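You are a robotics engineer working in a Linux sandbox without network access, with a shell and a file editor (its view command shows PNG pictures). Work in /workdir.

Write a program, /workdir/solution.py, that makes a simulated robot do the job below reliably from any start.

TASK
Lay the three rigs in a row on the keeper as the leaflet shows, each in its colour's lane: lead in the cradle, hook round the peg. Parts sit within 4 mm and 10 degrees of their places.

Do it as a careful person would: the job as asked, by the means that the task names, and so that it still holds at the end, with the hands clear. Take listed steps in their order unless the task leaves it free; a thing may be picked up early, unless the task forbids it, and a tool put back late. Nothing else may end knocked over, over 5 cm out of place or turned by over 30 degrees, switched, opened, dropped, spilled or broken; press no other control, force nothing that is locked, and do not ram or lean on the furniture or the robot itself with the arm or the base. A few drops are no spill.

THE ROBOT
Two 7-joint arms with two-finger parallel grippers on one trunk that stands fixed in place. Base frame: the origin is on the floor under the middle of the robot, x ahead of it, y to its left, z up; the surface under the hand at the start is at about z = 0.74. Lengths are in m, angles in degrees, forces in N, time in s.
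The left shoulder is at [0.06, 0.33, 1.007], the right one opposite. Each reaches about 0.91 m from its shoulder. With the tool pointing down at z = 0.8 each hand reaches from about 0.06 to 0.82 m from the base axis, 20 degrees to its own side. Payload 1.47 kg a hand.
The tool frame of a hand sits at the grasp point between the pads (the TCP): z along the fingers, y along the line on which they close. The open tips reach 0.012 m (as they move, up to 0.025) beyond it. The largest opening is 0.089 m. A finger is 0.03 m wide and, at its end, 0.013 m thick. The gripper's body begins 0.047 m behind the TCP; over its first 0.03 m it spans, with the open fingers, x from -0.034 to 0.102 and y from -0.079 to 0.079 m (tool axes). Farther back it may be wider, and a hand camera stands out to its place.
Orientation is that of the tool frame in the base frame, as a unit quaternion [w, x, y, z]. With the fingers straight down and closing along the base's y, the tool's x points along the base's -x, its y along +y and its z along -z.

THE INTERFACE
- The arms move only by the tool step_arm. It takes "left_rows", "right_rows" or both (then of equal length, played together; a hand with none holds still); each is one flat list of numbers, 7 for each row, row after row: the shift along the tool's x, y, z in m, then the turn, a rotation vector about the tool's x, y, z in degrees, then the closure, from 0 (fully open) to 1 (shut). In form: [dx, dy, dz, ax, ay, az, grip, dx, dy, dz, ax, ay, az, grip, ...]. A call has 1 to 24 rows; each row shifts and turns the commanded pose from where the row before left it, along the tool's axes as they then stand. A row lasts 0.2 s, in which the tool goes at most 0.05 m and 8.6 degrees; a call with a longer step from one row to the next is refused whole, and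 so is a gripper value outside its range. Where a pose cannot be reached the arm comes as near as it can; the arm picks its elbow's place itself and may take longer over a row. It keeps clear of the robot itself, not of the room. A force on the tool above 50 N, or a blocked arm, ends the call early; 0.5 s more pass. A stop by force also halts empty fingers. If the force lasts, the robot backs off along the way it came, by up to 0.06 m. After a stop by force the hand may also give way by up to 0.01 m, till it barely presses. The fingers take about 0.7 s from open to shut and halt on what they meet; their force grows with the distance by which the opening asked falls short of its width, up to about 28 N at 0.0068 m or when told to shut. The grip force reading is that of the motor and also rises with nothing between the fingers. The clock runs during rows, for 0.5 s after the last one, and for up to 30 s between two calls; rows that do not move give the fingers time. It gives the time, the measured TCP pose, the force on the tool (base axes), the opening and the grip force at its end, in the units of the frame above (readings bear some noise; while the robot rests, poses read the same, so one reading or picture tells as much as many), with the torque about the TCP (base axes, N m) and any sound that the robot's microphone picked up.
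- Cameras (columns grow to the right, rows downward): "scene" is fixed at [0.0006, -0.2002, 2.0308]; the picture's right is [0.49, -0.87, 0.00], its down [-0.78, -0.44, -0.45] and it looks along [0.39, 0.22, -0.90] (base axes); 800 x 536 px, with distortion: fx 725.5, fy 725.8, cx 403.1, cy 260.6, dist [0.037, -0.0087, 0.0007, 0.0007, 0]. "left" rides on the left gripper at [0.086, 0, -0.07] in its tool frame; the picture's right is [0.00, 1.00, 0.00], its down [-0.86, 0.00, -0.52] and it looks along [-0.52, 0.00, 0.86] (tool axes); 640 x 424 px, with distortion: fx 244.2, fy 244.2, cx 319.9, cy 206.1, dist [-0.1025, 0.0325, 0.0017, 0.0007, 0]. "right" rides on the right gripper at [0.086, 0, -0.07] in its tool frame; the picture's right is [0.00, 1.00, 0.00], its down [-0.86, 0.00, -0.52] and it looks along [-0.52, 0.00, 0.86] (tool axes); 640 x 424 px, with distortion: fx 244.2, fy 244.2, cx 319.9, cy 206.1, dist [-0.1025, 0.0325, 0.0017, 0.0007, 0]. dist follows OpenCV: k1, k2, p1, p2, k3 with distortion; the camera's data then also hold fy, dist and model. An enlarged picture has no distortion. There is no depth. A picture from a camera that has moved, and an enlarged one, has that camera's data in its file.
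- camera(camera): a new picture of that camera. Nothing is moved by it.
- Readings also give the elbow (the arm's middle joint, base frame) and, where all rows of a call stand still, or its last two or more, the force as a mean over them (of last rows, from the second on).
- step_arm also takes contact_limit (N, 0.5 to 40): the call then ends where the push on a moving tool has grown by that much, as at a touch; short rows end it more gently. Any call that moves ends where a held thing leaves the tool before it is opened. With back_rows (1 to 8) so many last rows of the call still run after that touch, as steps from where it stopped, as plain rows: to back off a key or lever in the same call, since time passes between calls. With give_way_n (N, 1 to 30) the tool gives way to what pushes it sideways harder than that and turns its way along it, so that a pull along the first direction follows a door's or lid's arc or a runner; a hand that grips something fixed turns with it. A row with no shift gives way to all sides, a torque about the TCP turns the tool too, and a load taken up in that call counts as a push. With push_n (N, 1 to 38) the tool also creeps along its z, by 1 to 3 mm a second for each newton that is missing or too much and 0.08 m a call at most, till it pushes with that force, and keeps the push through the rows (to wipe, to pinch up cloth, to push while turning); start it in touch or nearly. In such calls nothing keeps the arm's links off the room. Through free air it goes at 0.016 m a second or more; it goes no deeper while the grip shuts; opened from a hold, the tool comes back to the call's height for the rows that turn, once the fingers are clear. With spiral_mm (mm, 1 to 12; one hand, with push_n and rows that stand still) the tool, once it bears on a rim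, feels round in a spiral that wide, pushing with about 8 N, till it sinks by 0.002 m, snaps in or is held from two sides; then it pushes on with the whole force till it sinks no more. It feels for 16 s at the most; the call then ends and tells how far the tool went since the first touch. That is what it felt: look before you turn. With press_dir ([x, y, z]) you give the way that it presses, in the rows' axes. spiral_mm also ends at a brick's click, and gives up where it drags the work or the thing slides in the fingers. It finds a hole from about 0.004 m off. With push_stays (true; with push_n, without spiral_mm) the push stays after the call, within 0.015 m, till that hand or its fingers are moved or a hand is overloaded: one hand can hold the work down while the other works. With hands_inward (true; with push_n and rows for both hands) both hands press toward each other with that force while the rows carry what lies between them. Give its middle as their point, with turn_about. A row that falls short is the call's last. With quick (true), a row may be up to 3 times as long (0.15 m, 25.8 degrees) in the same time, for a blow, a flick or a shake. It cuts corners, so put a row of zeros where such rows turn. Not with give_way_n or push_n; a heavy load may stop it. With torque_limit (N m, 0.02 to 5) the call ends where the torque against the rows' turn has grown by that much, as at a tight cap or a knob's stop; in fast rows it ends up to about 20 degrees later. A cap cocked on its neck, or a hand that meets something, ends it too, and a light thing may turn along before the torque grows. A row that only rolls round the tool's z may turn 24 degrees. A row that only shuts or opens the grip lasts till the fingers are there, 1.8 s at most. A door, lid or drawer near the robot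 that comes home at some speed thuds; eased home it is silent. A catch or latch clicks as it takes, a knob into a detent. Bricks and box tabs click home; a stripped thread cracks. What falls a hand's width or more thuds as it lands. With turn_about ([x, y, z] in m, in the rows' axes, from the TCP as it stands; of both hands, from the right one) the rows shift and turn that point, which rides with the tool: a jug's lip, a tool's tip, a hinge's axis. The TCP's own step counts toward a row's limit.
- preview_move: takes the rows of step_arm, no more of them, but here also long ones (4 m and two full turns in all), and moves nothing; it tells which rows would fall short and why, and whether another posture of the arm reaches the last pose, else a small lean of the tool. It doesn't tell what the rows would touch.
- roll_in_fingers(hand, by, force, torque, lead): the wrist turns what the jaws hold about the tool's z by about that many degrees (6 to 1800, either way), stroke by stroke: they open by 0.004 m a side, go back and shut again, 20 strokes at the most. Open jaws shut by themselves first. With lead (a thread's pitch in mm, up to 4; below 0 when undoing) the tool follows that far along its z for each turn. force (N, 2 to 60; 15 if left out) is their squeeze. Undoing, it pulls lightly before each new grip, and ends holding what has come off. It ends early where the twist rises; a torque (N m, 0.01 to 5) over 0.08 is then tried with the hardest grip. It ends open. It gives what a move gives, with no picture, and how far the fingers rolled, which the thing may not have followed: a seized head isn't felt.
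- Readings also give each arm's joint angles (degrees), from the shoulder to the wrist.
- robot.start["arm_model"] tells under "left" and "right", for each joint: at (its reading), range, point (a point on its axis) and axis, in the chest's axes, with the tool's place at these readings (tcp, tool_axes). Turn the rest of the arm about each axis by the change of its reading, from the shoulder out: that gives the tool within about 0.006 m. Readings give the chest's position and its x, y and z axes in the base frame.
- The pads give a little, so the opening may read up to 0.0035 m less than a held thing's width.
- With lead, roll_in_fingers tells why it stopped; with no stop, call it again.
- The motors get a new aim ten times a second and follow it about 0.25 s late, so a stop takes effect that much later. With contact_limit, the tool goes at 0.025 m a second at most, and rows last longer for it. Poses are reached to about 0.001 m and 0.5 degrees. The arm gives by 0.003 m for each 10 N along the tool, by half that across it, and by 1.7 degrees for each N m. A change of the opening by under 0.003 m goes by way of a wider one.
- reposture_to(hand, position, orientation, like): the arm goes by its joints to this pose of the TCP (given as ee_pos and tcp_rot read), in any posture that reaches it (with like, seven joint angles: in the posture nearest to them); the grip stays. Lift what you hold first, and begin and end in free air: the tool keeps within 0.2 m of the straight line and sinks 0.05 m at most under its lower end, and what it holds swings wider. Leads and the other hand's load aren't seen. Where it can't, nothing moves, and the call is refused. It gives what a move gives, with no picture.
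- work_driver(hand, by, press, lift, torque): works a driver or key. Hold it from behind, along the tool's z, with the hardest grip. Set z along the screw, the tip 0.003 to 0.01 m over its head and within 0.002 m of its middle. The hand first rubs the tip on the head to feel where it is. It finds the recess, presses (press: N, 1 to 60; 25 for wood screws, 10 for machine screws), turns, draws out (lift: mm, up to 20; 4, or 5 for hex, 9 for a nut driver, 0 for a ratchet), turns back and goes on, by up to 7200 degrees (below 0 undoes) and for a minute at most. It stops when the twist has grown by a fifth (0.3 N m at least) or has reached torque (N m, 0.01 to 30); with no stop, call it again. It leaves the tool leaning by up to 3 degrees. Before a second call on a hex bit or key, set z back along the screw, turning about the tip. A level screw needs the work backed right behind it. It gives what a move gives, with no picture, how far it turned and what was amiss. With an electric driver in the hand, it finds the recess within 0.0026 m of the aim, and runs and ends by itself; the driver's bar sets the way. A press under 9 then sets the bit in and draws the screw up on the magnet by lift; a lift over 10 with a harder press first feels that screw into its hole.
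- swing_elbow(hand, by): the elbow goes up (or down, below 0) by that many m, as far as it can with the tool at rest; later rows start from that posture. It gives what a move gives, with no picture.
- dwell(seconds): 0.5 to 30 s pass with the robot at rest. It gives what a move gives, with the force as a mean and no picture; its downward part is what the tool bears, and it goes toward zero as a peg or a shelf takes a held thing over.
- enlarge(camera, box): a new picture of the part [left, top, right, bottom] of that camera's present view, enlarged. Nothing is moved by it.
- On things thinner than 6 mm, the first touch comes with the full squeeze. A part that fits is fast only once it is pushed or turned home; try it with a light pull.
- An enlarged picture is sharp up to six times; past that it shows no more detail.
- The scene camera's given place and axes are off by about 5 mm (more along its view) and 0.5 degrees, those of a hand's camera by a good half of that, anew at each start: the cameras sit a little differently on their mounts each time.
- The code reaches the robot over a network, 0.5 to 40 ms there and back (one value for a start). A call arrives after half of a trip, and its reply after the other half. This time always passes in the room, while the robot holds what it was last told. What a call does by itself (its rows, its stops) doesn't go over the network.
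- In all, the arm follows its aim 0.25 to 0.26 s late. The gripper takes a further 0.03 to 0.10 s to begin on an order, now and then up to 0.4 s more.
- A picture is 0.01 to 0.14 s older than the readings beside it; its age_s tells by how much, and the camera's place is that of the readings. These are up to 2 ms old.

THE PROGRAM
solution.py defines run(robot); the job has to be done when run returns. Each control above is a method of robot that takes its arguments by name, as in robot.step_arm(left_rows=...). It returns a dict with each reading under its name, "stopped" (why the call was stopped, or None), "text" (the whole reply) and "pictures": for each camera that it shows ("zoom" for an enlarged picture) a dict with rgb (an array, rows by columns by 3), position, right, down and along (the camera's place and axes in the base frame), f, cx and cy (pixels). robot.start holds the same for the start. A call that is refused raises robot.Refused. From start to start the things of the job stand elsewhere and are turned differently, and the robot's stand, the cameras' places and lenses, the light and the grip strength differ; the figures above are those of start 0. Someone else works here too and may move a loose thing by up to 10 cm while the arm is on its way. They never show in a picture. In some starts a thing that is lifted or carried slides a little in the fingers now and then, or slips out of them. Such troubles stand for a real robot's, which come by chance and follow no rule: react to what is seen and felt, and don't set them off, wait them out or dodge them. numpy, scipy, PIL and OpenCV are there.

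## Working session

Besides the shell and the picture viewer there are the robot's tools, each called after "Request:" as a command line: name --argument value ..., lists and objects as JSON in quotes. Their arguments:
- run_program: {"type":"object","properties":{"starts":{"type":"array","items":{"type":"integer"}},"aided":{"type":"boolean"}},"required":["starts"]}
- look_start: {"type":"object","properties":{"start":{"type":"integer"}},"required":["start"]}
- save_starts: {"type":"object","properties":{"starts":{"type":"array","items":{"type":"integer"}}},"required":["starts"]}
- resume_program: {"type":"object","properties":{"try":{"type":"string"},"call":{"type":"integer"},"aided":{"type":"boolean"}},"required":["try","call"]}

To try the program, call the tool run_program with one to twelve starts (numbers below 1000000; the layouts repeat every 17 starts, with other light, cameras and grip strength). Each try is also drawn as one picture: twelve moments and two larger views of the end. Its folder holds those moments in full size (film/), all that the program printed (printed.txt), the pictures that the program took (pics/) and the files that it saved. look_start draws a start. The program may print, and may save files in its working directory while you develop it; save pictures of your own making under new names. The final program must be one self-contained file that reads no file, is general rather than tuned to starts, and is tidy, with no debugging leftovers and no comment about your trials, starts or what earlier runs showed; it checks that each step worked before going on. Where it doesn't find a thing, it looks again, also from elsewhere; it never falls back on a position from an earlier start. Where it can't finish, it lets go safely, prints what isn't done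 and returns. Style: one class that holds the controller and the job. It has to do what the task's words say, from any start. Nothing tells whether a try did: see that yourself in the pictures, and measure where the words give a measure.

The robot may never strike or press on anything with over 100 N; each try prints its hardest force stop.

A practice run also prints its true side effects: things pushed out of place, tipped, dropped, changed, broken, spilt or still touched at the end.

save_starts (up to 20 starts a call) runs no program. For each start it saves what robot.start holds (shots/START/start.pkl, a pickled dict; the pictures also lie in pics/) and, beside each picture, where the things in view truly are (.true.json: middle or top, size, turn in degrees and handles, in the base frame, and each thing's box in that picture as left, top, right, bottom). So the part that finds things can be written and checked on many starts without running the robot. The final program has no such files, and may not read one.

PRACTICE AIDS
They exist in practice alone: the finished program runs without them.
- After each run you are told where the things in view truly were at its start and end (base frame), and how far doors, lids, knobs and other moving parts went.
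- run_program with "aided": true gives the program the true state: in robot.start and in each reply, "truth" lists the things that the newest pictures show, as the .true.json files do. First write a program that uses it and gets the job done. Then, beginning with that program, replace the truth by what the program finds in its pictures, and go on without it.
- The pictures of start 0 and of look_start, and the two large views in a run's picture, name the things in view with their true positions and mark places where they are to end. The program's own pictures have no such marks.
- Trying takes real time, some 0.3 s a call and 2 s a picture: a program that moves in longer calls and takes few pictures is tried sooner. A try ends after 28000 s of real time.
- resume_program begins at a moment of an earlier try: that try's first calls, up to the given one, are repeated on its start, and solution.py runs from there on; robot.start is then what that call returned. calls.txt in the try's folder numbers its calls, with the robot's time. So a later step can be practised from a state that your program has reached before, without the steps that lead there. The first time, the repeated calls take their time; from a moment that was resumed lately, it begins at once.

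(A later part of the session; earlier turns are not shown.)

```bash
cd /workdir; sed -n 325,360p dev/p1_vision.py; echo -------; sed -n 1,440p dev/p2_job.py
```

```text
    runs = unit(project(view, place(pose, WIRE + 0.001 * WIRE_RUN)) - pixels)
    normals = runs @ QUARTER_TURN
    offsets = np.linspace(-span, span, 41) * scale
    across = pixels[:, None] + offsets[:, None] * normals[:, None]
    profile = ridge_strength(view, pose[:3], across, runs[:, None])
    peak = profile.max(1)
    top = np.maximum(profile - 0.7 * peak[:, None], 0) + 1e-9
    pixels = pixels + (top @ offsets / top.sum(1))[:, None] * normals
    return pixels, normals, np.clip(peak / 0.2, 0, 1)


def search_turn(views, colour, kind, middle):
    """The best of many orientations for a part with this middle."""
    poses = np.array([[*middle, yaw, pitch, 0] for yaw in range(0, 360, 4)
                      for pitch in range(-32, 33, 8)], float)
    cost = 0.1 * (poses[:, 4] / 30) ** 2
    for view in views:
        scale = view.f / depth(view, middle)
        around = np.linalg.norm(BODY[kind], axis=1).max() + 0.004
        ball = middle + around * COMPASS @ view.rotation[:, :2].T
        seen = extents(view, colour, silhouette(view, ball), scale)
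        misfit = extent_misfit(view, seen, BODY[kind] @ axes(poses).transpose(0, 2, 1) + middle, scale)
        shift = misfit @ COMPASS * 2 / len(COMPASS)
        cost += np.abs(misfit - shift @ COMPASS.T).mean(1) / 0.002
    if kind == "lead":
        return poses[cost.argmin()]
    likely, rolls = np.argsort(cost)[:300], np.arange(-165, 181, 15)
    poses, cost = np.repeat(poses[likely], len(rolls), 0), np.repeat(cost[likely], len(rolls))
    poses[:, 5] = np.tile(rolls, len(likely))
    turned = axes(poses).transpose(0, 2, 1)
    for view in views:
        scale = view.f / depth(view, middle)
        pixels = project(view, WIRE @ turned + middle)
        runs = project(view, (WIRE + 0.001 * WIRE_RUN) @ turned + middle) - pixels
        # Wire that is foreshortened, or that hides the other leg, is worth less.
        apart = np.abs(((pixels[:, -1] - pixels[:, 0]) @ QUARTER_TURN * unit(runs[:, 0])).sum(1)) / scale
-------


# ---------------------------------------------------------------- the robot and the job

FLIP = np.diag([1.0, -1.0, -1.0])       # between a hand's frame and its tool frame
TIP = 0.025                             # finger tips beyond the TCP
WRIST = np.array([0, 0, TIP + 0.247])   # in the hand's frame
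CAMERA = np.array([0.086, 0, TIP + 0.07])  # in the hand's frame
FULL_OPENING = 0.089
ROW_TIME, MAX_ROWS = 0.2, 24
UP = np.array([0, 0, 1.0, 0, 0, 0])
SIDE = {"left": -1, "right": 1}
STRETCH = (0.172, 0.638)                # least and most from shoulder to wrist
ELBOW_HOUSING = 0.10                    # from the elbow joint, along its axis
WRIST_GAP = 0.089                       # least distance from the wrist's middle to the wall
CAMERA_REACH = 0.115                    # from the hand's axis
CAMERA_GAP = 0.015                      # least distance from the camera to the wall
WALL_GAP = 0.21                         # from the keeper's middle, past the cradles
LEAFLET_GAP = 0.27                      # from the keeper's middle, past the blue lane
EDGE_GAP = 0.14                         # from the keeper's middle, as near to the table's edge as is safe

OTHER = {"hook": "lead", "lead": "hook"}
DIAMETER = {"hook": 0.014, "lead": 0.018}
RADIUS = {"hook": 0.007, "lead": 0.008}                 # height of a lying part's axis
WIDTH = {"hook": (0.010, 0.017), "lead": (0.013, 0.022)}  # openings that mean it is held
EYE = {"hook": np.array([-0.020, 0, 0]), "lead": np.array([0.025, 0, 0])}
HANG = {"hook": 0.252, "lead": 0.273}   # how far the rest of the rig hangs below the held part's eye
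TOPPLE = {"hook": [(0.11, 0.19), (0.235, 0.125)], "lead": [(0.05, 0.255), (0.12, 0.19)]}  # that eye's run, height
TRAIL = {"hook": np.array([-0.085, 0, 0.085]), "lead": np.array([0, 0, 0.08])}  # where it is laid down from
SEAT = {"hook": np.array([0, 0.104, 0.007, 90, 0, 0]), "lead": np.array([0, -0.119, 0.008, 90, 0, 0])}
POST_TOP = {"hook": 0.010, "lead": 0.012}
BEND = np.array([0.032, -0.012, 0])     # middle of the hook's bend
TETHER = 0.195                          # greatest distance between the eyes that leaves the braid slack
TABLE = -0.012                          # in the keeper's frame
LANDING = {"lead": np.array([0.16, -0.095, TABLE]), "hook": np.array([0.16, 0.11, TABLE])}
STAGE = {"lead": np.array([0.15, -0.06, TABLE + 0.008, 90, 0, 0]),
         "hook": np.array([0.156, 0.112, TABLE + 0.007, 85, 0, 0])}
NEAR_STAGE = {"red": np.array([0.026, 0.03, 0.007, 80, 0, 0]),      # for a hook, within the tether
              "yellow": np.array([0.028, 0.03, 0.007, 80, 0, 0]),
              "blue": np.array([0.14, 0.085, TABLE + 0.007, 65, 0, 0])}
MOST_TOPPLES = 7                        # for one lead, to bring its eye upright
MOST_NUDGES = 4                         # for a part that does not lie true in its place
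MOST_STEPS = 30                         # for one rig


class RigJob:
    """Controls the arms and does the job."""

    def __init__(self, robot):
        self.robot = robot
        self.state = robot.start
        self.model = robot.start["arm_model"]
        self.chest = np.array(robot.start["chest position"])
        self.closure = {hand: 0.0 for hand in SIDE}
        self.mount = {}
        self.keeper = None
        self.wall = self.shoulder("right")[1] - 0.16
        self.leaflet = np.inf
        self.views = []
        self.fouled = False     # whether braid crosses the part that was examined last
        self.misses = self.nudges = 0
        self.topples = dict.fromkeys(LANES, 0)
        self.at = {colour: {} for colour in LANES}
        self.seated = {colour: set() for colour in LANES}

    # ------------------------------------------------------------ arm geometry

    def pose(self, hand):
        w, x, y, z = self.state[hand + "_tcp_rot"]
        rotation = Rotation.from_quat([x, y, z, w]).as_matrix() @ FLIP
        tips = np.array(self.state[hand + "_ee_pos"]) - TIP * rotation[:, 2]
        return pose_of(tips, rotation)

    def shoulder(self, hand):
        return self.chest + self.model[hand]["point"][0]

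    def wrist(self, hand, pose):
        """The wrist's place as seen from the shoulder."""
        return place(pose, WRIST) - self.shoulder(hand)

    def heading(self, hand, pose):
        x, y, _ = self.wrist(hand, pose)
        return np.degrees(np.arctan2(y, x))

    def stretch(self, hand, pose):
        x, y, z = self.wrist(hand, pose)
        return np.hypot(np.hypot(x, y) - 0.076, z)

    def unwound(self, hand, pose, limit=166):
        """The pose with its yaw counted, and kept, within the range of the last joint."""
        heading = self.heading(hand, pose)
        return np.r_[pose[:3], heading + np.clip(wrap(pose[3] - heading), -limit, limit), pose[4:]]

    def leaned(self, hand, pose):
        """The pose with the hand leaning as far as the wall and the reach need, and the lean for the reach."""
        too_near = np.clip(self.wall + WRIST_GAP - place(pose, WRIST)[1], 0, 0.1)
        upright = Rotation.from_rotvec([-too_near / WRIST[2], 0, 0])
        heading = np.radians(self.heading(hand, pose))
        axis = np.array([np.sin(heading), -np.cos(heading), 0]) * np.sign(self.stretch(hand, pose) - STRETCH[0])
        for lean in range(0, 41):
            turn = Rotation.from_rotvec(lean * axis, degrees=True) * upright
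            result = pose_of(pose[:3], turn.as_matrix() @ axes(pose))
            if STRETCH[0] <= self.stretch(hand, result) <= STRETCH[1]:
                break
        return result, lean

    def posture(self, hand, pose, swivel):
        """Joint angles for a pose with the third joint at swivel, and the elbow housing's place."""
        model = self.model[hand]
        points, joint_axes = np.array(model["point"]) + self.chest, unit(np.array(model["axis"]))
        tool = self.chest + model["tcp"] + np.r_[np.zeros((1, 3)), 0.1 * np.array(model["tool_axes"])]
        goal = place(pose, [0, 0, TIP] + np.r_[np.zeros((1, 3)), 0.1 * FLIP])

        def moved(marks, free, joints):
            change = np.insert(free, 2, swivel) - model["at"]
            turns = Rotation.from_rotvec(joint_axes * change[:, None], degrees=True).as_matrix()
            for joint in reversed(range(joints)):
                marks = points[joint] + (marks - points[joint]) @ turns[joint].T
            return marks

        heading = self.heading(hand, pose)
        guess = [SIDE[hand] * heading - swivel, 10, 110, 0, 60, SIDE[hand] * wrap(heading - pose[3])]
        free = least_squares(lambda free: (moved(tool, free, 7) - goal).ravel(), guess, x_scale=50, max_nfev=40).x
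        return np.insert(free, 2, swivel), moved(points[3] - ELBOW_HOUSING * joint_axes[3], free, 3)

    def swivel(self, hand):
        return self.state[hand + "_joint angles"][2]

    def crowding(self, hand, poses, swivel):
        """How far the elbow comes into a wide margin before the wall, at these poses."""
        if hand == "left":
            return 0.0
        return max(0.0, self.wall + 0.11 - min(self.posture(hand, pose, swivel)[1][1] for pose in poses))

    def swivel_for(self, hand, poses):
        """The third joint's angle that keeps the elbow off the wall at these poses."""
        return min((0, 15, -15), key=lambda swivel: self.crowding(hand, poses, swivel) + 3e-4 * abs(swivel))

    def must_swivel(self, hand, poses):
        now = self.crowding(hand, poses, self.swivel(hand))
        return abs(self.swivel(hand)) > 45 or (
            now > 0.05 and now > self.crowding(hand, poses, self.swivel_for(hand, poses)) + 0.01)

    def camera_is_clear(self, pose):
        """Whether the camera of a low hand at this pose stays off the wall and the leaflet."""
        x, y, _ = place(np.r_[pose[:4], 0, 0], [CAMERA_REACH, 0, 0])
        return y > self.wall + CAMERA_GAP and x < max(self.leaflet, pose[0] + 0.04)

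    def sweep(self, hand, yaw):
        """The yaws that the hand passes as it turns to this one."""
        pose = self.pose(hand)
        return np.linspace(self.unwound(hand, pose, 180)[3], self.unwound(hand, np.r_[pose[:3], yaw, pose[4:]])[3], 19)

    def turning_line(self, hand, yaw):
        """The least y of the hand at which its camera stays off the wall all through that turn."""
        return self.wall + CAMERA_GAP - CAMERA_REACH * np.sin(np.radians(self.sweep(hand, yaw))).min()

    # ------------------------------------------------------------ motion

    def travel(self, hand, target, swivel):
        """Go through free air by the joints, which also sets the elbow's lean.

        Such a way bulges, so it is taken in short legs near the wall.
        """
        start, end = self.unwound(hand, self.pose(hand), 180), self.unwound(hand, self.leaned(hand, target)[0])
        by_wall = min(place(pose, WRIST)[1] for pose in (start, end)) < self.wall + 0.2
        legs = 1 + by_wall * int(np.linalg.norm(end[:3] - start[:3]) / 0.14)
        path = np.linspace(np.r_[start, self.swivel(hand)], np.r_[end, swivel], legs + 1)
        return all(self.reposture(hand, each[:6], each[6]) for each in path[1:])

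    def reposture(self, hand, target, swivel):
        target = self.unwound(hand, self.leaned(hand, target)[0])
        joints, _ = self.posture(hand, target, swivel)
        x, y, z, w = Rotation.from_matrix(axes(target) @ FLIP).as_quat().tolist()
        try:
            self.state = self.robot.reposture_to(hand=hand, position=place(target, [0, 0, TIP]).tolist(),
                                                 orientation=[w, x, y, z], like=joints.tolist())
        except self.robot.Refused:
            return self.glide(hand, target)
        return not self.state["stopped"]

    def mind_elbow(self, hand, target):
        """Lean the elbow away from the wall, with the hand at rest, if the way to this pose needs it."""
        poses = [self.pose(hand), target]
        for _ in range(3):
            if self.must_swivel(hand, poses):
                now = self.swivel(hand)
                self.travel(hand, poses[0], np.clip(self.swivel_for(hand, poses), now - 24, now + 24))

    def turn_to(self, hand, yaw):
        """Turn the hand by its last joint alone, far enough from the wall for its camera to pass."""
        if np.ptp(self.sweep(hand, yaw)) > 35:
            pose = self.pose(hand)
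            if pose[1] < self.turning_line(hand, yaw):
                pose[1] = self.turning_line(hand, yaw)
                self.glide(hand, pose, speed=0.08)
            self.travel(hand, np.r_[pose[:3], yaw, pose[4:]], self.swivel(hand))

    def glide(self, hand, target, speed=0.2, ease=2, pivot=(0, 0, 0), **options):
        """Move the hand's pivot point in a straight line; speed builds up twice over ease rows.

        Returns False if the move was stopped.
        """
        start, end = self.unwound(hand, self.pose(hand), 180), self.unwound(hand, target)
        start, end = (np.r_[place(pose, pivot), pose[3:]] for pose in (start, end))
        change = end - start
        steps = max(1, np.linalg.norm(change[:3]) / (speed * ROW_TIME), np.linalg.norm(change[3:]) / 7.5)
        legs = int(np.ceil(steps / (MAX_ROWS - 2 * ease + 1)))
        profile = np.ones(int(np.ceil(steps / legs)))
        profile = np.convolve(np.convolve(profile, np.ones(ease)), np.ones(ease))
        for leg in range(legs):
            path = start + change * (leg + np.cumsum(profile)[:, None] / profile.sum()) / legs
            path[:, :3] -= axes(path) @ pivot
            if not self.follow(hand, path, **options):
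                return False
        return True

    def follow(self, hand, path, **options):
        rows, last = [], self.pose(hand)
        for pose in path:
            tool = axes(last) @ FLIP
            shift = (place(pose, [0, 0, TIP]) - place(last, [0, 0, TIP])) @ tool
            turn = Rotation.from_matrix(tool.T @ axes(pose) @ FLIP).as_rotvec(degrees=True)
            rows += [*shift.tolist(), *turn.tolist(), self.closure[hand]]
            last = pose
        self.state = self.robot.step_arm(**{hand + "_rows": rows}, **options)
        return not self.state["stopped"]

    def wait(self, hand, rows=2):
        self.state = self.robot.step_arm(**{hand + "_rows": [0, 0, 0, 0, 0, 0, self.closure[hand]] * rows})

    def set_opening(self, hand, opening):
        self.closure[hand] = float(np.clip(1 - opening / FULL_OPENING, 0, 1))
        self.wait(hand, 1)

    def rise(self, hand, height, **options):
        target = self.pose(hand) + height * UP
        return self.glide(hand, self.leaned(hand, target)[0], **options)

    def off_wall(self, hand, pose, gap):
        """The pose within reach, with hand and wrist at least this far from the wall."""
        too_near = self.wall + gap - min(pose[1], place(pose, WRIST)[1])
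        return self.leaned(hand, pose + [0, max(too_near, 0), 0, 0, 0, 0])[0]

    def approach(self, hand, target):
        """Go to a pose above the work without passing low over anything on the way."""
        target = self.off_wall(hand, target, 0.092)
        start, end = self.unwound(hand, self.pose(hand), 180), self.unwound(hand, target)
        ahead = [target, target - 0.05 * UP]
        if (np.linalg.norm(end[:2] - start[:2]) < 0.12 and abs(end[3] - start[3]) < 35
                and not self.must_swivel(hand, ahead)):
            if start[2] < end[2] - 0.02:
                self.rise(hand, end[2] - start[2])
            return self.glide(hand, target)
        # A way by the joints is curved, so it begins and ends well off the table and the wall.
        out, back = (self.off_wall(hand, pose + max(PART_LEVEL + 0.13 - pose[2], 0) * UP, 0.125)
                     for pose in (start, end))
        if np.linalg.norm(out[:3] - start[:3]) > 0.01:
            self.glide(hand, out)
        return (self.travel(hand, back, self.swivel_for(hand, ahead))
                and (np.allclose(back[:3], end[:3]) or self.glide(hand, target)))

    def lower(self, hand, target, speed=0.012):
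        """Go gently to a pose, or until a touch; returns how far above it the hand stays."""
        for _ in range(2):
            touched = not self.glide(hand, target, speed=speed, ease=1, contact_limit=2.5)
            if touched or np.linalg.norm(self.pose(hand)[:3] - target[:3]) < 0.0008:
                break
        return self.pose(hand)[2] - target[2]

    def holds(self, hand, kind):
        narrowest, widest = WIDTH[kind]
        return self.closure[hand] == 1 and narrowest < self.state[hand + "_width"] < widest

    def park(self, hand):
        """Take a hand out of the other one's way."""
        rest = np.array([0.30, 0.52, 1.055] if hand == "left" else [0.50, self.wall + 0.15, 1.20])
        if np.linalg.norm(self.pose(hand)[:3] - rest) > 0.02:
            self.approach(hand, np.r_[rest, 0, 0, 0])

    def use(self, hand):
        """Make room for this hand, and see that its camera is calibrated."""
        self.park("left" if hand == "right" else "right")
        if hand not in self.mount:
            self.calibrate(hand)

    # ------------------------------------------------------------ looking

    def look(self, hand, point, half):
        """An enlarged view that reaches about half metres round a point."""
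        self.wait(hand)
        lens = self.robot.start["pictures"][hand]
        rows, columns = lens["rgb"].shape[:2]
        x, y, z = local(self.pose(hand), point) - CAMERA
        ahead = max(-0.515 * x - 0.857 * z, 0.02)
        flat = np.array([-y, 0.515 * z - 0.857 * x]) / ahead
        flat *= 1 + lens["dist"][0] * min(flat @ flat, 1.5)
        size = np.clip(lens["f"] * half / ahead, rows / 12, rows / 2) * np.array([columns / rows, 1])
        middle = np.clip(flat * lens["f"] + [lens["cx"], lens["cy"]], size, [columns, rows] - size)
        box = np.r_[middle - size, middle + size].round().astype(int).tolist()
        picture = self.robot.enlarge(camera=hand, box=box)["pictures"]["zoom"]
        view = make_view(picture, self.mount.get(hand, np.zeros(6)))
        if self.keeper is not None:
            ignore_keeper(view, self.keeper)
        return view

    def look_down(self, hand, point, half, offset, yaw=90, pitch=-15):
        """A view of a point from a camera at this offset from it."""
        pose = np.array([0, 0, 0, yaw, pitch, 0], float)
        pose[:3] = point + offset - place(pose, CAMERA)
        self.closure[hand] = 0.0
        self.approach(hand, pose)
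        return self.look(hand, point, half)

    def find_keeper(self):
        """Search for the keeper, and measure it along with the right camera's mount."""
        for x, y in ((0.45, -0.28), (0.45, -0.10), (0.35, -0.28), (0.55, -0.20), (0.45, 0.10)):
            keeper = spot_keeper(self.look_down("right", np.array([x, y, KEEPER_TOP]), 0.24, (0, 0.11, 0.44)))
            if keeper is not None:
                if self.keeper is None:
                    self.wall, self.leaflet = keeper[1] - WALL_GAP, keeper[0] + LEAFLET_GAP
                self.keeper = keeper
                return self.calibrate("right")
        raise RuntimeError("the keeper was not found")

    def calibrate(self, hand):
        """Find the error of a hand camera's mount, and the keeper's exact pose, from the stripes."""
        stations = {"right": (((0, 0.03, 0.34), 90, -26), ((0, 0.11, 0.21), 90, -3), ((0.05, 0, 0.30), 0, -21),
                              ((0, -0.11, 0.21), -90, -3), ((0, -0.02, 0.27), -90, -26)),
                    "left": (((-0.08, 0.22, 0.30), 110, 3), ((-0.04, 0.24, 0.36), 70, 0))}[hand]
        views = []
        for _ in range(2):
            views += [self.look_down(hand, self.keeper[:3], 0.10, *station) for station in stations]
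            free = ("mount", "keeper") if hand == "right" else ("mount",)
            mount, keeper, misfit = fit_keeper(views, np.zeros(6), self.keeper, free)
            if misfit < 0.0008:
                self.mount[hand], self.keeper = mount, keeper
                return
        raise RuntimeError("the keeper's stripes could not be measured")

    def follow_keeper(self):
        """Take up the keeper's new place if it has been moved; False if it is not in view."""
        view = self.look("right", self.keeper[:3], 0.19)
        _, keeper, misfit = fit_keeper([view], self.mount["right"], self.keeper, ("keeper",))
        moved = relative(self.keeper, keeper)
        if misfit < 0.0006 and np.linalg.norm(moved[:2]) + 0.0025 * abs(moved[3]) > 0.003:
            self.keeper = keeper
        return misfit < 0.0006

    def survey(self, colour):
        """Search for the parts of a rig whose place is not known, first round the one that is."""
        self.use("right")
        self.views = []
        spots = place(self.keeper, [[x, y, 0] for y in (0.41, 0.14, 0.55, 0.28, 0.02) for x in (-0.06, 0.06)])
        for known in self.at[colour].values():
            spots = spots[np.argsort(np.linalg.norm(spots - known[:3], axis=1))[:6]]
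        for spot in spots:
            self.views.append(self.look_down("right", spot, 0.25, (0, 0.02, 0.46)))
            found = match_parts(self.views, colour, self.at[colour])
            if len(found) == 2:
                break
        self.at[colour] = found
        # On its own stripe a part shows only from close by.
        for kind, y in product(BODY, (-0.055, 0, 0.055)):
            if kind not in found and OTHER[kind] in self.seated[colour]:
                found[kind] = compose(self.keeper, np.array([LANES[colour], y, RADIUS[kind], 90, 0, 0]))
                self.examine("right", colour, kind)

    def grip_yaw(self, pose):
        """The hand's yaw for a part: with the camera at its front, if there is room for it."""
        return pose[3] if self.camera_is_clear(pose) else pose[3] + 180

    def examine(self, hand, colour, kind):
        """Measure a lying part from close by and stay above it; None if it is not there."""
        pose = self.at[colour].pop(kind)
        for _ in range(2):
            yaw, views = self.grip_yaw(pose), []
            stance, asides = np.r_[pose[:3], yaw, 0, 0], (0.045 if np.sin(np.radians(yaw)) > 0 else -0.045, 0)
            off_stripe = np.abs(local(self.keeper, pose[:3])[:2] - [LANES[colour], 0]) - STRIPE
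            if kind == "lead" and off_stripe.max() < 0.006:
                # Seen at a slant, it stands out from its stripe.
                stance[3], asides = self.keeper[3] + 90, (0.09, -0.09)
            for aside in asides:
                self.approach(hand, compose(stance, np.array([-0.025, aside, 0.06, 0, 0, 0])))
                views.append(self.look(hand, place(pose, BEND / 3 * (kind == "hook")), 0.065))
            fit, sure = measure_part(views, colour, kind, pose)
            if sure:
                self.at[colour][kind] = fit.pose
                self.fouled = is_fouled(views[-1], kind, fit.pose)
                return fit.pose
            if fit is None or fit.wire < 0.4:
                break
            pose = np.r_[fit.pose[:2], pose[2], fit.pose[3:]]
        return None

    def in_hand(self, hand, colour, kind, held):
        """Where the held part now sits in the hand's frame."""
        pose = compose(self.pose(hand), held)
        view = self.look(hand, place(pose, BEND / 2 * (kind == "hook")), 0.036)
        for loose in (1, 3):
            fit = fit_part([view], colour, kind, pose, np.array([0.003, 0.003, 0.001, 5, 5, 8]) * loose)
            if fit.misfit < 0.0008 and fit.wire > 0.45:
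                return relative(self.pose(hand), fit.pose)
            pose = fit.pose
        return held

    # ------------------------------------------------------------ handling

    def feel(self, hand):
        """Press a little on what a finger stands on; returns the level direction away from it."""
        pose = self.pose(hand)
        self.follow(hand, [pose - 0.0025 * UP])
        self.wait(hand, 3)
        force, torque = (np.array(self.state[hand + key]) @ axes(pose) for key in ("_contact_force", "_ft_torque"))
        self.follow(hand, [pose])
        return unit(axes(pose) @ [torque[1] + TIP * force[0], TIP * force[1] - torque[0], 0] * [1, 1, 0])

    def pick(self, hand, colour, kind, pose, bite):
        """Pinch a part with the tips bite below its axis, or as deep as they get.

        Returns the part's pose in the hand, or None, and the way out from what kept a finger up, or None.
        A part that cannot be pinched for that is drawn out that way.
        """
        yaw = self.grip_yaw(pose)
        along = np.sign(np.cos(np.radians(yaw - pose[3])))
        roll = 7 if kind == "hook" else np.clip(pose[5], -10, 10)
        grip = np.r_[pose[:3], yaw, along * np.clip(pose[4], -12, 12) / 2, along * roll]
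        grip = compose(self.leaned(hand, grip)[0], -bite * UP)
        self.closure[hand] = 1 - (DIAMETER[kind] + (0.009, 0.015)[self.misses % 2]) / FULL_OPENING
        self.turn_to(hand, yaw)
        reached, way_out = -np.inf, None
        if self.glide(hand, compose(grip, 0.02 * UP), speed=0.12):
            reached = bite - self.lower(hand, grip)
            way_out = self.feel(hand) if reached < bite / 5 else None
        if reached > (-0.003 if kind == "hook" else 0):
            if reached < bite - 0.001:
                self.follow(hand, [self.pose(hand) + 0.0006 * UP])
            self.set_opening(hand, 0)
            self.wait(hand)
        if self.holds(hand, kind):
```

```bash
cd /workdir; sed -n 441,907p dev/p2_job.py
```

```text
            self.misses = 0
            held = relative(self.pose(hand), pose)
            return np.r_[held[0], 0, held[2], 0 if along > 0 else 180, held[4:]], way_out
        self.release(hand, kind)
        if way_out is None:
            self.misses += 1
        else:
            self.at[colour][kind] = self.drag(hand, kind, pose, way_out)
        return None, None

    def release(self, hand, kind):
        if self.closure[hand] == 1:
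            self.set_opening(hand, max(DIAMETER[kind], self.state[hand + "_width"]) + 0.007)
        self.wait(hand, 1)
        self.glide(hand, compose(self.pose(hand), 0.045 * UP), speed=0.08)
        self.closure[hand] = 0.0

    def lift_and_turn(self, hand, yaw):
        """Lift the held part and turn it; for a wide turn, so high that its braid hangs below the fingers."""
        height = 0.04 if np.ptp(self.sweep(hand, yaw)) < 100 else 0.13
        self.rise(hand, PART_LEVEL + height - self.pose(hand)[2], speed=0.06)
        self.turn_to(hand, yaw)

    def shift(self, hand, colour, kind, held, spot):
        """Move the held part a little way, and lay it at a level pose."""
        self.lift_and_turn(hand, spot[3] - held[3])
        self.glide(hand, np.r_[spot[:2], spot[2] + 0.04, self.pose(hand)[3:]], speed=0.1)
        self.put_down(hand, colour, kind, held, spot)

    def rub(self, hand, kind, pose, stroke, yaw):
        """Bear on a lying part's top with the shut finger tips, and draw them along by a stroke."""
        start = self.leaned(hand, np.r_[pose[:3] - stroke / 4 + [0, 0, RADIUS[kind]], yaw, 0, 0])[0]
        self.closure[hand] = 1.0
        self.turn_to(hand, yaw)
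        if self.glide(hand, start + 0.016 * UP, speed=0.06) and self.lower(hand, start - 0.004 * UP) < 0.010:
            shares = np.linspace(0, 1, 8 + int(np.linalg.norm(stroke) / 0.005))
            self.follow(hand, self.pose(hand) + np.outer(shares, np.r_[stroke, 0, 0, 0]), push_n=3.5)
        self.rise(hand, 0.045, speed=0.08)
        self.closure[hand] = 0.0

    def drag(self, hand, kind, pose, way):
        """Draw a lying part a little way along, but not to the table's edge; returns its likely pose."""
        stroke = 0.03 * way
        stroke[0] = max(stroke[0], min(self.keeper[0] - EDGE_GAP - pose[0], 0))
        self.rub(hand, kind, pose, stroke, self.grip_yaw(pose))
        return pose + np.r_[0.7 * stroke, 0, 0, 0]

    def tease(self, hand, colour, point):
        """Take a heap apart in which no part can be made out, by an end that sticks out.

        That end is laid down at a tilt, so a lead that stands upright falls over.
        """
        point = np.r_[point[:2], PART_LEVEL]
        end = loose_end(self.look_down(hand, point, 0.065, (0, 0, 0.2)), colour, point)
        if end is not None:
            held, _ = self.pick(hand, colour, "lead", end, 0.011)
            if held is not None:
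                self.shift(hand, colour, "lead", held + [0, 0, 0, 0, 0, 30], end + [0, 0.07, 0, 0, 0, 0])
            self.at[colour] = {kind: self.at[colour][kind] for kind in self.seated[colour]}

    def roll_over(self, hand, pose):
        """Roll a hook's bead under the finger tips toward its proper side; returns its new pose."""
        turn = min((RESTING_ROLL - pose[5]) % 360, 125)
        stroke = -2 * RADIUS["hook"] * np.radians(turn + 10) * axes(np.r_[pose[:4], 0, 0])[:, 1]
        yaw = min(pose[3] + 90, pose[3] - 90, key=lambda yaw: abs(wrap(yaw - self.heading(hand, pose)))
                  + 180 * (not self.camera_is_clear(np.r_[pose[:3], yaw, 0, 0])))
        self.rub(hand, "hook", np.r_[place(pose, [-0.002, 0, 0]), pose[3:]], stroke, yaw)
        return np.r_[pose[:3] + stroke / 2, pose[3], 0, pose[5] + turn]

    def put_down(self, hand, colour, kind, held, spot):
        """Lay the held part at a level pose; a hook is tilted toward its resting roll."""
        resting = 0.0
        if kind == "hook":
            resting = 180 - RESTING_ROLL if abs(wrap(held[5] - RESTING_ROLL)) > 105 else RESTING_ROLL
        along = np.cos(np.radians(held[3]))
        tilt = along * np.array([np.clip(-held[4], -15, 15), np.clip(wrap(resting - held[5]), -30, 30)])
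        target = np.r_[spot[:3], spot[3] - held[3], tilt]
        target = compose(self.leaned(hand, target)[0], np.r_[-held[:3], 0, 0, 0])
        fingers = place(target, [[x, y, 0] for x in (-0.015, 0.015) for y in (-0.026, 0.026)])
        part = place(compose(target, held), OUTLINE[kind])
        target[2] += spot[2] - RADIUS[kind] - min(fingers[:, 2].min(), part[:, 2].min())
        self.glide(hand, target + 0.02 * UP, speed=0.1)
        if self.holds(hand, kind):
            self.lower(hand, target - 0.012 * UP)
            self.rise(hand, 0.001)
        self.at[colour].pop(kind, None)
        if self.holds(hand, kind):
            self.at[colour][kind] = compose(self.pose(hand), held)
        self.release(hand, kind)

    def move_eye(self, hand, kind, held, yaw, legs, **options):
        """Move the held part's eye along legs of point, speed and ease; False if it is lost or stopped."""
        eye = place(held, EYE[kind])
        for point, speed, ease in legs:
            target = self.leaned(hand, compose(np.r_[point, yaw, 0, 0], np.r_[-eye, 0, 0, 0]))[0]
            self.mind_elbow(hand, target)
            if not (self.holds(hand, kind) and self.glide(hand, target, speed, ease, eye, **options)):
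                return False
        return self.holds(hand, kind)

    def hoist(self, hand, colour, kind, held, yaw, goal):
        """Lift a rig by the held part till the other one hangs free, and carry it to above a point.

        Moves with the rig hanging are eased over one period of its swing, so that it does not swing.
        """
        start = place(compose(self.pose(hand), held), EYE[kind])
        below = self.at[colour].get(OTHER[kind], start)[:3].copy()
        out = below[:2] - self.shoulder(hand)[:2]
        below[:2] -= unit(out) * max(np.linalg.norm(out) - 0.64, 0)
        below[0] = max(below[0], self.keeper[0] - EDGE_GAP + 0.04)
        below[1] = max(below[1], self.turning_line(hand, yaw) + abs(EYE[kind][0]))
        self.at[colour], self.seated[colour] = {}, set()
        if not self.move_eye(hand, kind, held, self.pose(hand)[3],
                             [(start + [0, 0, 0.04], 0.05, 2), (below + [0, 0, 0.17], 0.12, 2)]):
            return False
        turned = compose(np.r_[below + [0, 0, 0.17], yaw, 0, 0], np.r_[-place(held, EYE[kind]), 0, 0, 0])
        high = KEEPER_TOP + HANG[kind] + 0.05
        route = [(np.r_[below[:2], high], 0.05, 5)]
        if below[1] > goal[1] + 0.35:
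            route += [(np.r_[goal[0], goal[1] + 0.3, high], 0.2, 5)]
        return (self.travel(hand, turned, self.swivel_for(hand, [turned]))
                and self.move_eye(hand, kind, held, yaw, route + [(np.r_[goal[:2], high], 0.2, 5)]))

    def land(self, hand, colour, kind, held, landing, way):
        """Lay the hanging part down on a point so that it falls the given way."""
        route = [(landing - 0.008 * way + [0, 0, HANG[kind] + 0.008], 0.06, 5)]
        route += [(landing + run * way + [0, 0, height], 0.06, 2) for run, height in TOPPLE[kind]]
        if not self.move_eye(hand, kind, held, self.pose(hand)[3], route):
            return False
        heading = np.degrees(np.arctan2(way[1], way[0])) + 180 * (kind == "lead")
        self.at[colour][OTHER[kind]] = np.r_[landing + 0.032 * way + [0, 0, 0.008], heading, 0, 0]
        self.topples[colour] += kind == "hook"
        return True

    def lay_down(self, hand, colour, kind, held, spot):
        """Lay a part down from on high; moving ahead as it sinks, a hook trails its braid clear of itself."""
        self.turn_to(hand, spot[3] - held[3])
        if self.move_eye(hand, kind, held, spot[3] - held[3], [(place(spot, EYE[kind] + TRAIL[kind]), 0.08, 2)]):
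            self.put_down(hand, colour, kind, held, spot)
            return kind in self.at[colour]
        return self.abandon(hand, kind)

    def abandon(self, hand, kind):
        """Set down whatever the hand still holds, right below it."""
        if self.holds(hand, kind):
            pose = self.pose(hand)
            self.glide(hand, np.r_[pose[:2], min(pose[2], PART_LEVEL + 0.04), pose[3:]], speed=0.08)
            self.lower(hand, np.r_[pose[:2], PART_LEVEL - 0.015, pose[3:]], speed=0.02)
        self.release(hand, kind)
        return False

    # ------------------------------------------------------------ the job

    def seat_of(self, colour, kind):
        return compose(self.keeper, SEAT[kind] + [LANES[colour], 0, 0, 0, 0, 0])

    def stage_of(self, colour, kind):
        """Where a part waits. A hook on the table is drawn along by its lead, which straightens the braid."""
        near = kind == "hook" and (colour == "red" or "lead" in self.seated[colour])
        return compose(self.keeper, NEAR_STAGE[colour] if near else STAGE[kind])

    def tether(self, colour):
        """From the eye of a seated lead to that of its hook."""
        return place(self.at[colour]["hook"], EYE["hook"]) - place(self.seat_of(colour, "lead"), EYE["lead"])

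    def hand_for(self, pose):
        """The right hand if it reaches, else the one that has to lean less."""
        leans = {hand: self.leaned(hand, np.r_[pose[:3], 0, 0, 0])[1] for hand in ("right", "left")}
        return "right" if leans["right"] <= 4 else min(leans, key=leans.get)

    def free_layout(self, hand, kind):
        """The landing, the way of falling and the held part's pose at the clearest place within reach."""
        clutter = clutter_map(self.views[:2], self.keeper)
        best, least = None, np.inf
        for x in np.arange(-0.08, 0.081, 0.02):
            for y in np.arange(0.23, 0.55, 0.02):
                for way in COMPASS[::4]:
                    ends = np.array([[x, y], [x, y] - 0.19 * way])
                    spot, landing = place(self.keeper, np.c_[ends, [-0.003, -0.003]])
                    far = max(np.linalg.norm((point - self.shoulder(each))[:2]) for point in (spot, landing)
                              for each in {hand, "right"})
                    if abs(ends[1, 0]) > 0.10 or ends[1, 1] < 0.21:
                        continue
                    cost = clutter(ends) + 20 * max(far - 0.64, 0)
                    if cost < least:
                        best, least = (landing, spot), cost
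        landing, spot = best
        x, y, _ = (landing - spot) * np.sign(EYE[kind][0])
        return landing, unit(spot - landing), np.r_[spot + [0, 0, RADIUS[kind]], np.degrees(np.arctan2(y, x)), 0, 0]

    def keeper_layout(self, colour, kind, held, hanging):
        """The landing, the way of falling and the held part's pose for laying a rig out by the keeper.

        A lead keeps its spin as it hangs, so it lies with its eye upright if it falls along the plane
        in which that eye stood when it was lifted.
        """
        heading = -90
        if kind == "hook":
            heading = np.clip(105 + wrap(2 * (hanging[3] + hanging[5] - self.keeper[3] - 105)) / 2, 70, 150)
        way = axes(np.array([0, 0, 0, self.keeper[3] + heading, 0, 0]))[:, 0]
        # A hook held back to front hangs its rig beyond the hand, which needs room by the wall.
        landing = LANDING[OTHER[kind]] + [0, 0.04 * (kind == "hook" and held[3] != 0), 0]
        return place(self.keeper, landing) - 0.03 * way, way, self.stage_of(colour, kind)

    def fetch(self, colour, kind, aside=False):
        """Bring a rig by one part to the keeper, or aside, where the left hand leaves it for the right."""
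        hand = self.hand_for(self.at[colour][kind])
        self.use(hand)
        rough, pose = self.at[colour][kind], self.examine(hand, colour, kind)
        if pose is None or self.misses > 2:
            self.misses += 1
            if self.misses > 1:
                self.tease(hand, colour, rough)
            return False
        held, way_out = self.pick(hand, colour, kind, pose, 0.005)
        if held is None:
            return False
        if way_out is not None:
            # Held by its top only, it is moved away from what kept a finger up.
            self.seated[colour] = set()
            spot = pose[:3] + 0.024 * way_out
            if spot[0] < self.keeper[0] - EDGE_GAP:
                spot = pose[:3] + [0.06, 0, 0.009]
            self.shift(hand, colour, kind, held, np.r_[spot, pose[3], 0, 0])
            return False
        aside, hanging = aside or hand == "left", self.at[colour].get(OTHER[kind], pose)
        landing, way, spot = (self.free_layout(hand, kind) if aside
                              else self.keeper_layout(colour, kind, held, hanging))
        carried = self.hoist(hand, colour, kind, held, spot[3] - held[3] if aside else self.keeper[3] + 90, landing)
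        if carried and not aside:
            self.follow_keeper()
            landing, way, spot = self.keeper_layout(colour, kind, held, hanging)
        if carried and self.land(hand, colour, kind, held, landing, way):
            return self.lay_down(hand, colour, kind, held, spot)
        return self.abandon(hand, kind)

    def seat_lead(self, colour):
        """Take the lead of a rig that lies by the keeper and lay it in its cradle.

        One that lies with its eye askew is put back, turned so that toppling it anew rights it.
        Where the braid lies over the hook, the rig is first lifted by the lead, which takes it off.
        """
        self.use("right")
        if self.examine("right", colour, "hook") is None:
            return False
        if self.fouled:
            self.fetch(colour, "lead")
            return False
        pose = self.examine("right", colour, "lead")
        held, way_out = (None, None) if pose is None else self.pick("right", colour, "lead", pose, 0.003)
        if held is None:
            return False
        self.rise("right", 0.04, speed=0.06)
        seat, spot, askew = self.seat_of(colour, "lead"), self.stage_of(colour, "lead"), 0
        ready = way_out is None and held[3] == 0 and self.holds("right", "lead")
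        if ready and self.topples[colour] < MOST_TOPPLES:
            pose = compose(self.pose("right"), self.in_hand("right", colour, "lead", held))
            askew = ring_roll(self.look("right", place(pose, RING.mean(0)), 0.01), pose)
        if ready and not askew:
            # Brought in from the front, the lead keeps the braid off the cradles.
            self.lift_and_turn("right", seat[3])
            way_in = place(seat, EYE["lead"] + [[0.03, 0, 0.045], [0, 0, 0.04]])
            if self.move_eye("right", "lead", held, seat[3], [(point, 0.08, 2) for point in way_in]):
                line = self.tether(colour)
                self.at[colour]["hook"][:2] -= unit(line)[:2] * max(np.linalg.norm(line) - TETHER, 0)
                return self.set_in(colour, "lead", held)
        spot += [0, -0.025 * bool(askew), 0, 10 - askew, 0, 0]
        self.shift("right", colour, "lead", held, spot)
        if askew and "lead" in self.at[colour]:
            self.at[colour]["lead"][5] = askew
        return bool(askew)

    def seat_hook(self, colour):
        """Take the hook of a rig whose lead is seated and lay it round its peg."""
        self.use("right")
        pose = self.examine("right", colour, "hook")
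        if pose is None:
            return False
        if self.fouled:
            return self.fetch(colour, "hook")
        spot, upright = self.stage_of(colour, "hook"), abs(wrap(pose[5] - RESTING_ROLL)) < 22
        has_room = np.linalg.norm(pose[:3] - spot[:3]) < 0.035 or (
            local(self.keeper, pose[:3])[0] > 0.13 and np.linalg.norm(self.tether(colour)) < TETHER + 0.009)
        if 120 < pose[5] % 360 < 325 and has_room:
            self.at[colour]["hook"] = self.roll_over("right", pose)
            return False
        held, way_out = self.pick("right", colour, "hook", pose, 0.002)
        if held is None:
            return False
        # On an arc round the lead the braid is lifted off any post that it lies behind.
        seat = self.seat_of(colour, "hook")
        arc = place(self.keeper, [[LANES[colour], y, z] for y, z in ((0.015, 0.14), (0.068, 0.095), (0.084, 0.04))])
        self.rise("right", 0.03, speed=0.06)
        self.move_eye("right", "hook", held, self.pose("right")[3], [(arc[0], 0.12, 2)])
        if upright and way_out is None and held[3] == 0:
            self.turn_to("right", seat[3])
            if self.move_eye("right", "hook", held, seat[3], [(point, 0.025, 1) for point in arc], contact_limit=2.5):
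                return self.set_in(colour, "hook", held) and self.check(colour, "lead")
            self.move_eye("right", "hook", held, seat[3], [(arc[0], 0.06, 2)])
        self.lay_down("right", colour, "hook", held, spot)
        return False

    def set_in(self, colour, kind, held):
        """Set the part that the right hand holds near its place into it, and check the result."""
        seat = self.seat_of(colour, kind)

        def hand_pose():
            """With the tips on the posts; a hook's bend dips over the peg."""
            hand = np.r_[seat[:3], seat[3] - held[3], 0, 0]
            point, goal = np.zeros(3), seat[:3]
            if kind == "hook":
                hand[4:] = np.clip(6 - held[4], -5, 12), np.clip(2 - held[5], -8, 8)
                point, goal = BEND, place(seat, BEND)
            hand[:2] += (goal - place(compose(hand, held), point))[:2]
            hand[2] = self.keeper[2] + POST_TOP[kind]
            return hand

        self.at[colour].pop(kind, None)
        self.mind_elbow("right", hand_pose())
        self.glide("right", hand_pose() + 0.018 * UP, speed=0.06)
        if self.holds("right", kind):
            held = self.in_hand("right", colour, kind, held)
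            self.glide("right", hand_pose() + 0.014 * UP, speed=0.05)
            self.lower("right", hand_pose() - 0.001 * UP, speed=0.008)
        self.release("right", kind)
        self.nudges = 0
        return self.check(colour, kind)

    def nearly_seated(self, colour, kind):
        off = relative(self.seat_of(colour, kind), self.at[colour][kind])
        return (np.abs(off) < [0.03 if kind == "lead" else 0.012, 0.007, 0.012, 25, 30, 45]).all()

    def nudge(self, colour, kind):
        """Press home a part that has caught on the rim of its place."""
        self.use("right")
        pose, seat = self.at[colour][kind], self.seat_of(colour, kind)
        self.approach("right", np.r_[pose[:3], seat[3:]] + 0.05 * UP)
        top = [0, 0, RADIUS[kind]]
        self.rub("right", kind, pose, (place(seat, top) - place(pose, top)) * [1, 1, 0], seat[3])
        self.nudges += 1
        return self.check(colour, kind)

    def check(self, colour, kind):
        """Measure whether a part sits in its place; a doubt is settled by looks from elsewhere."""
        self.seated[colour].discard(kind)
        self.at[colour].pop(kind, None)
        for back, asides in ((0.03, (-0.03, 0.03)), (0.015, (0.045, 0)), (0.045, (-0.045, 0.01))):
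            seat, views = self.seat_of(colour, kind), []
            for aside in asides:
                self.approach("right", compose(seat, np.array([back * np.sign(EYE[kind][0]), aside, 0.06, 0, 0, 0])))
                views.append(self.look("right", place(seat, BEND / 2 * (kind == "hook")), 0.045))
            fit, sure = measure_part(views, colour, kind, seat, favour=0.15)
            if fit is not None:
                self.at[colour][kind] = fit.pose
            off = relative(seat, fit.pose) if sure else np.full(6, np.inf)
            # The dark gap between peg and wire makes a seated hook look rolled.
            if np.linalg.norm(off[:3]) < 0.0035 and np.linalg.norm(off[3:5]) < 8 and abs(off[5]) < (
                    18 if kind == "hook" else 8):
                self.seated[colour].add(kind)
                self.nudges = 0
                return True
            if not self.follow_keeper():
                self.find_keeper()
        return False

    def loose(self, colour):
        """The parts of a rig that have been found and are not seated."""
        return [kind for kind in ("hook", "lead") if kind in self.at[colour] and kind not in self.seated[colour]]

    def handle(self, colour, failures):
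        """The part to lift a rig by: the hook, or in turns the lead when that keeps failing."""
        loose = self.loose(colour)
        return loose[-1 if failures % 6 > 3 else 0]

    def laid_out(self, colour):
        """Whether a rig lies spread out by the keeper, so that its lead can go straight to the cradle."""
        hook, lead = self.at[colour]["hook"], self.at[colour]["lead"]
        near = np.linalg.norm(self.tether(colour)) < TETHER
        staged = np.linalg.norm(hook[:3] - self.stage_of(colour, "hook")[:3]) < 0.05
        return (near or staged) and np.linalg.norm(hook[:3] - lead[:3]) > 0.11 and (np.abs(lead[4:]) < [25, 45]).all()

    def step(self, colour, failures):
        """Take the next step that a rig needs; returns whether it brought the rig further."""
        kind = "hook" if "lead" in self.seated[colour] else "lead"
        caught = kind in self.at[colour] and self.nearly_seated(colour, kind)
        if caught and self.nudges < MOST_NUDGES:
            return self.nudge(colour, kind)
        if kind == "hook" and failures < 8:
            return self.seat_hook(colour)
        if len(self.loose(colour)) == 2 and not caught and failures < 3 and self.laid_out(colour):
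            return self.seat_lead(colour)
        return self.fetch(colour, self.handle(colour, failures))

    def draw_back(self, colour):
        """Take a lead off any braid that it lies across, by moving it its length toward its eye."""
        hand = self.hand_for(self.at[colour]["lead"])
        self.use(hand)
        pose = self.examine(hand, colour, "lead")
        if pose is not None and self.fouled:
            held, _ = self.pick(hand, colour, "lead", pose, 0.003)
            if held is not None:
                self.shift(hand, colour, "lead", held, np.r_[place(pose, [0.045, 0, 0]), pose[3], 0, 0])

    def uncover(self, colour):
        """Lay aside any rig whose hook lies on this one's braid and would be caught up by it."""
        self.at[colour] = {}
        self.survey(colour)
        if len(self.at[colour]) < 2:
            return
        ends = np.array([place(self.at[colour]["hook"], EYE["hook"]), self.at[colour]["lead"][:3]])
        view = self.look_down("right", ends.mean(0), 0.17, (0, -0.03, 0.40))
        braid, views = trace_braid(view, ends), self.views + [view]
        for other in (each for each in LANES if each != colour and not self.seated[each]):
            self.at[other] = match_parts(views, other, {})
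            if "hook" not in self.at[other] or not meets_braid(view, braid, self.at[other]["hook"]):
                continue
            self.at[colour] = {}
            if "lead" in self.at[other]:
                self.draw_back(other)
            for failures in range(8):
                if len(self.at[other]) < 2:
                    self.survey(other)
                if not self.loose(other) or self.fetch(other, self.handle(other, failures), aside=True):
                    break

    def lay(self, colour):
        """Work on a rig until its lead and then its hook are seated, or it is not to be found."""
        if not self.seated[colour]:
            self.uncover(colour)
        failures = fruitless = 0
        for _ in range(MOST_STEPS):
            if len(self.seated[colour]) == 2 or fruitless == 3:
                break
            if len(self.at[colour]) < 2:
                self.survey(colour)
            if self.loose(colour):
                failures = 0 if self.step(colour, failures) else failures + 1
            else:
                fruitless += 1

    def work(self):
        self.park("left")
        self.find_keeper()
        for _ in range(3):
            for colour in LANES:
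                self.lay(colour)
            if all([self.check(colour, kind) for colour in LANES for kind in ("lead", "hook")]):
                break

    def run(self):
        try:
            self.work()
        except (RuntimeError, self.robot.Refused) as error:
            print(f"Stopped: {error}")
        for hand, kind in product(SIDE, BODY):
            if self.holds(hand, kind):
                self.abandon(hand, kind)
        for hand in SIDE:
            self.park(hand)
        for colour in LANES:
            for kind in ("lead", "hook"):
                if kind not in self.seated[colour]:
                    print(f"Not done: the {colour} {kind} is not in its place.")


def run(robot):
    RigJob(robot).run()
```

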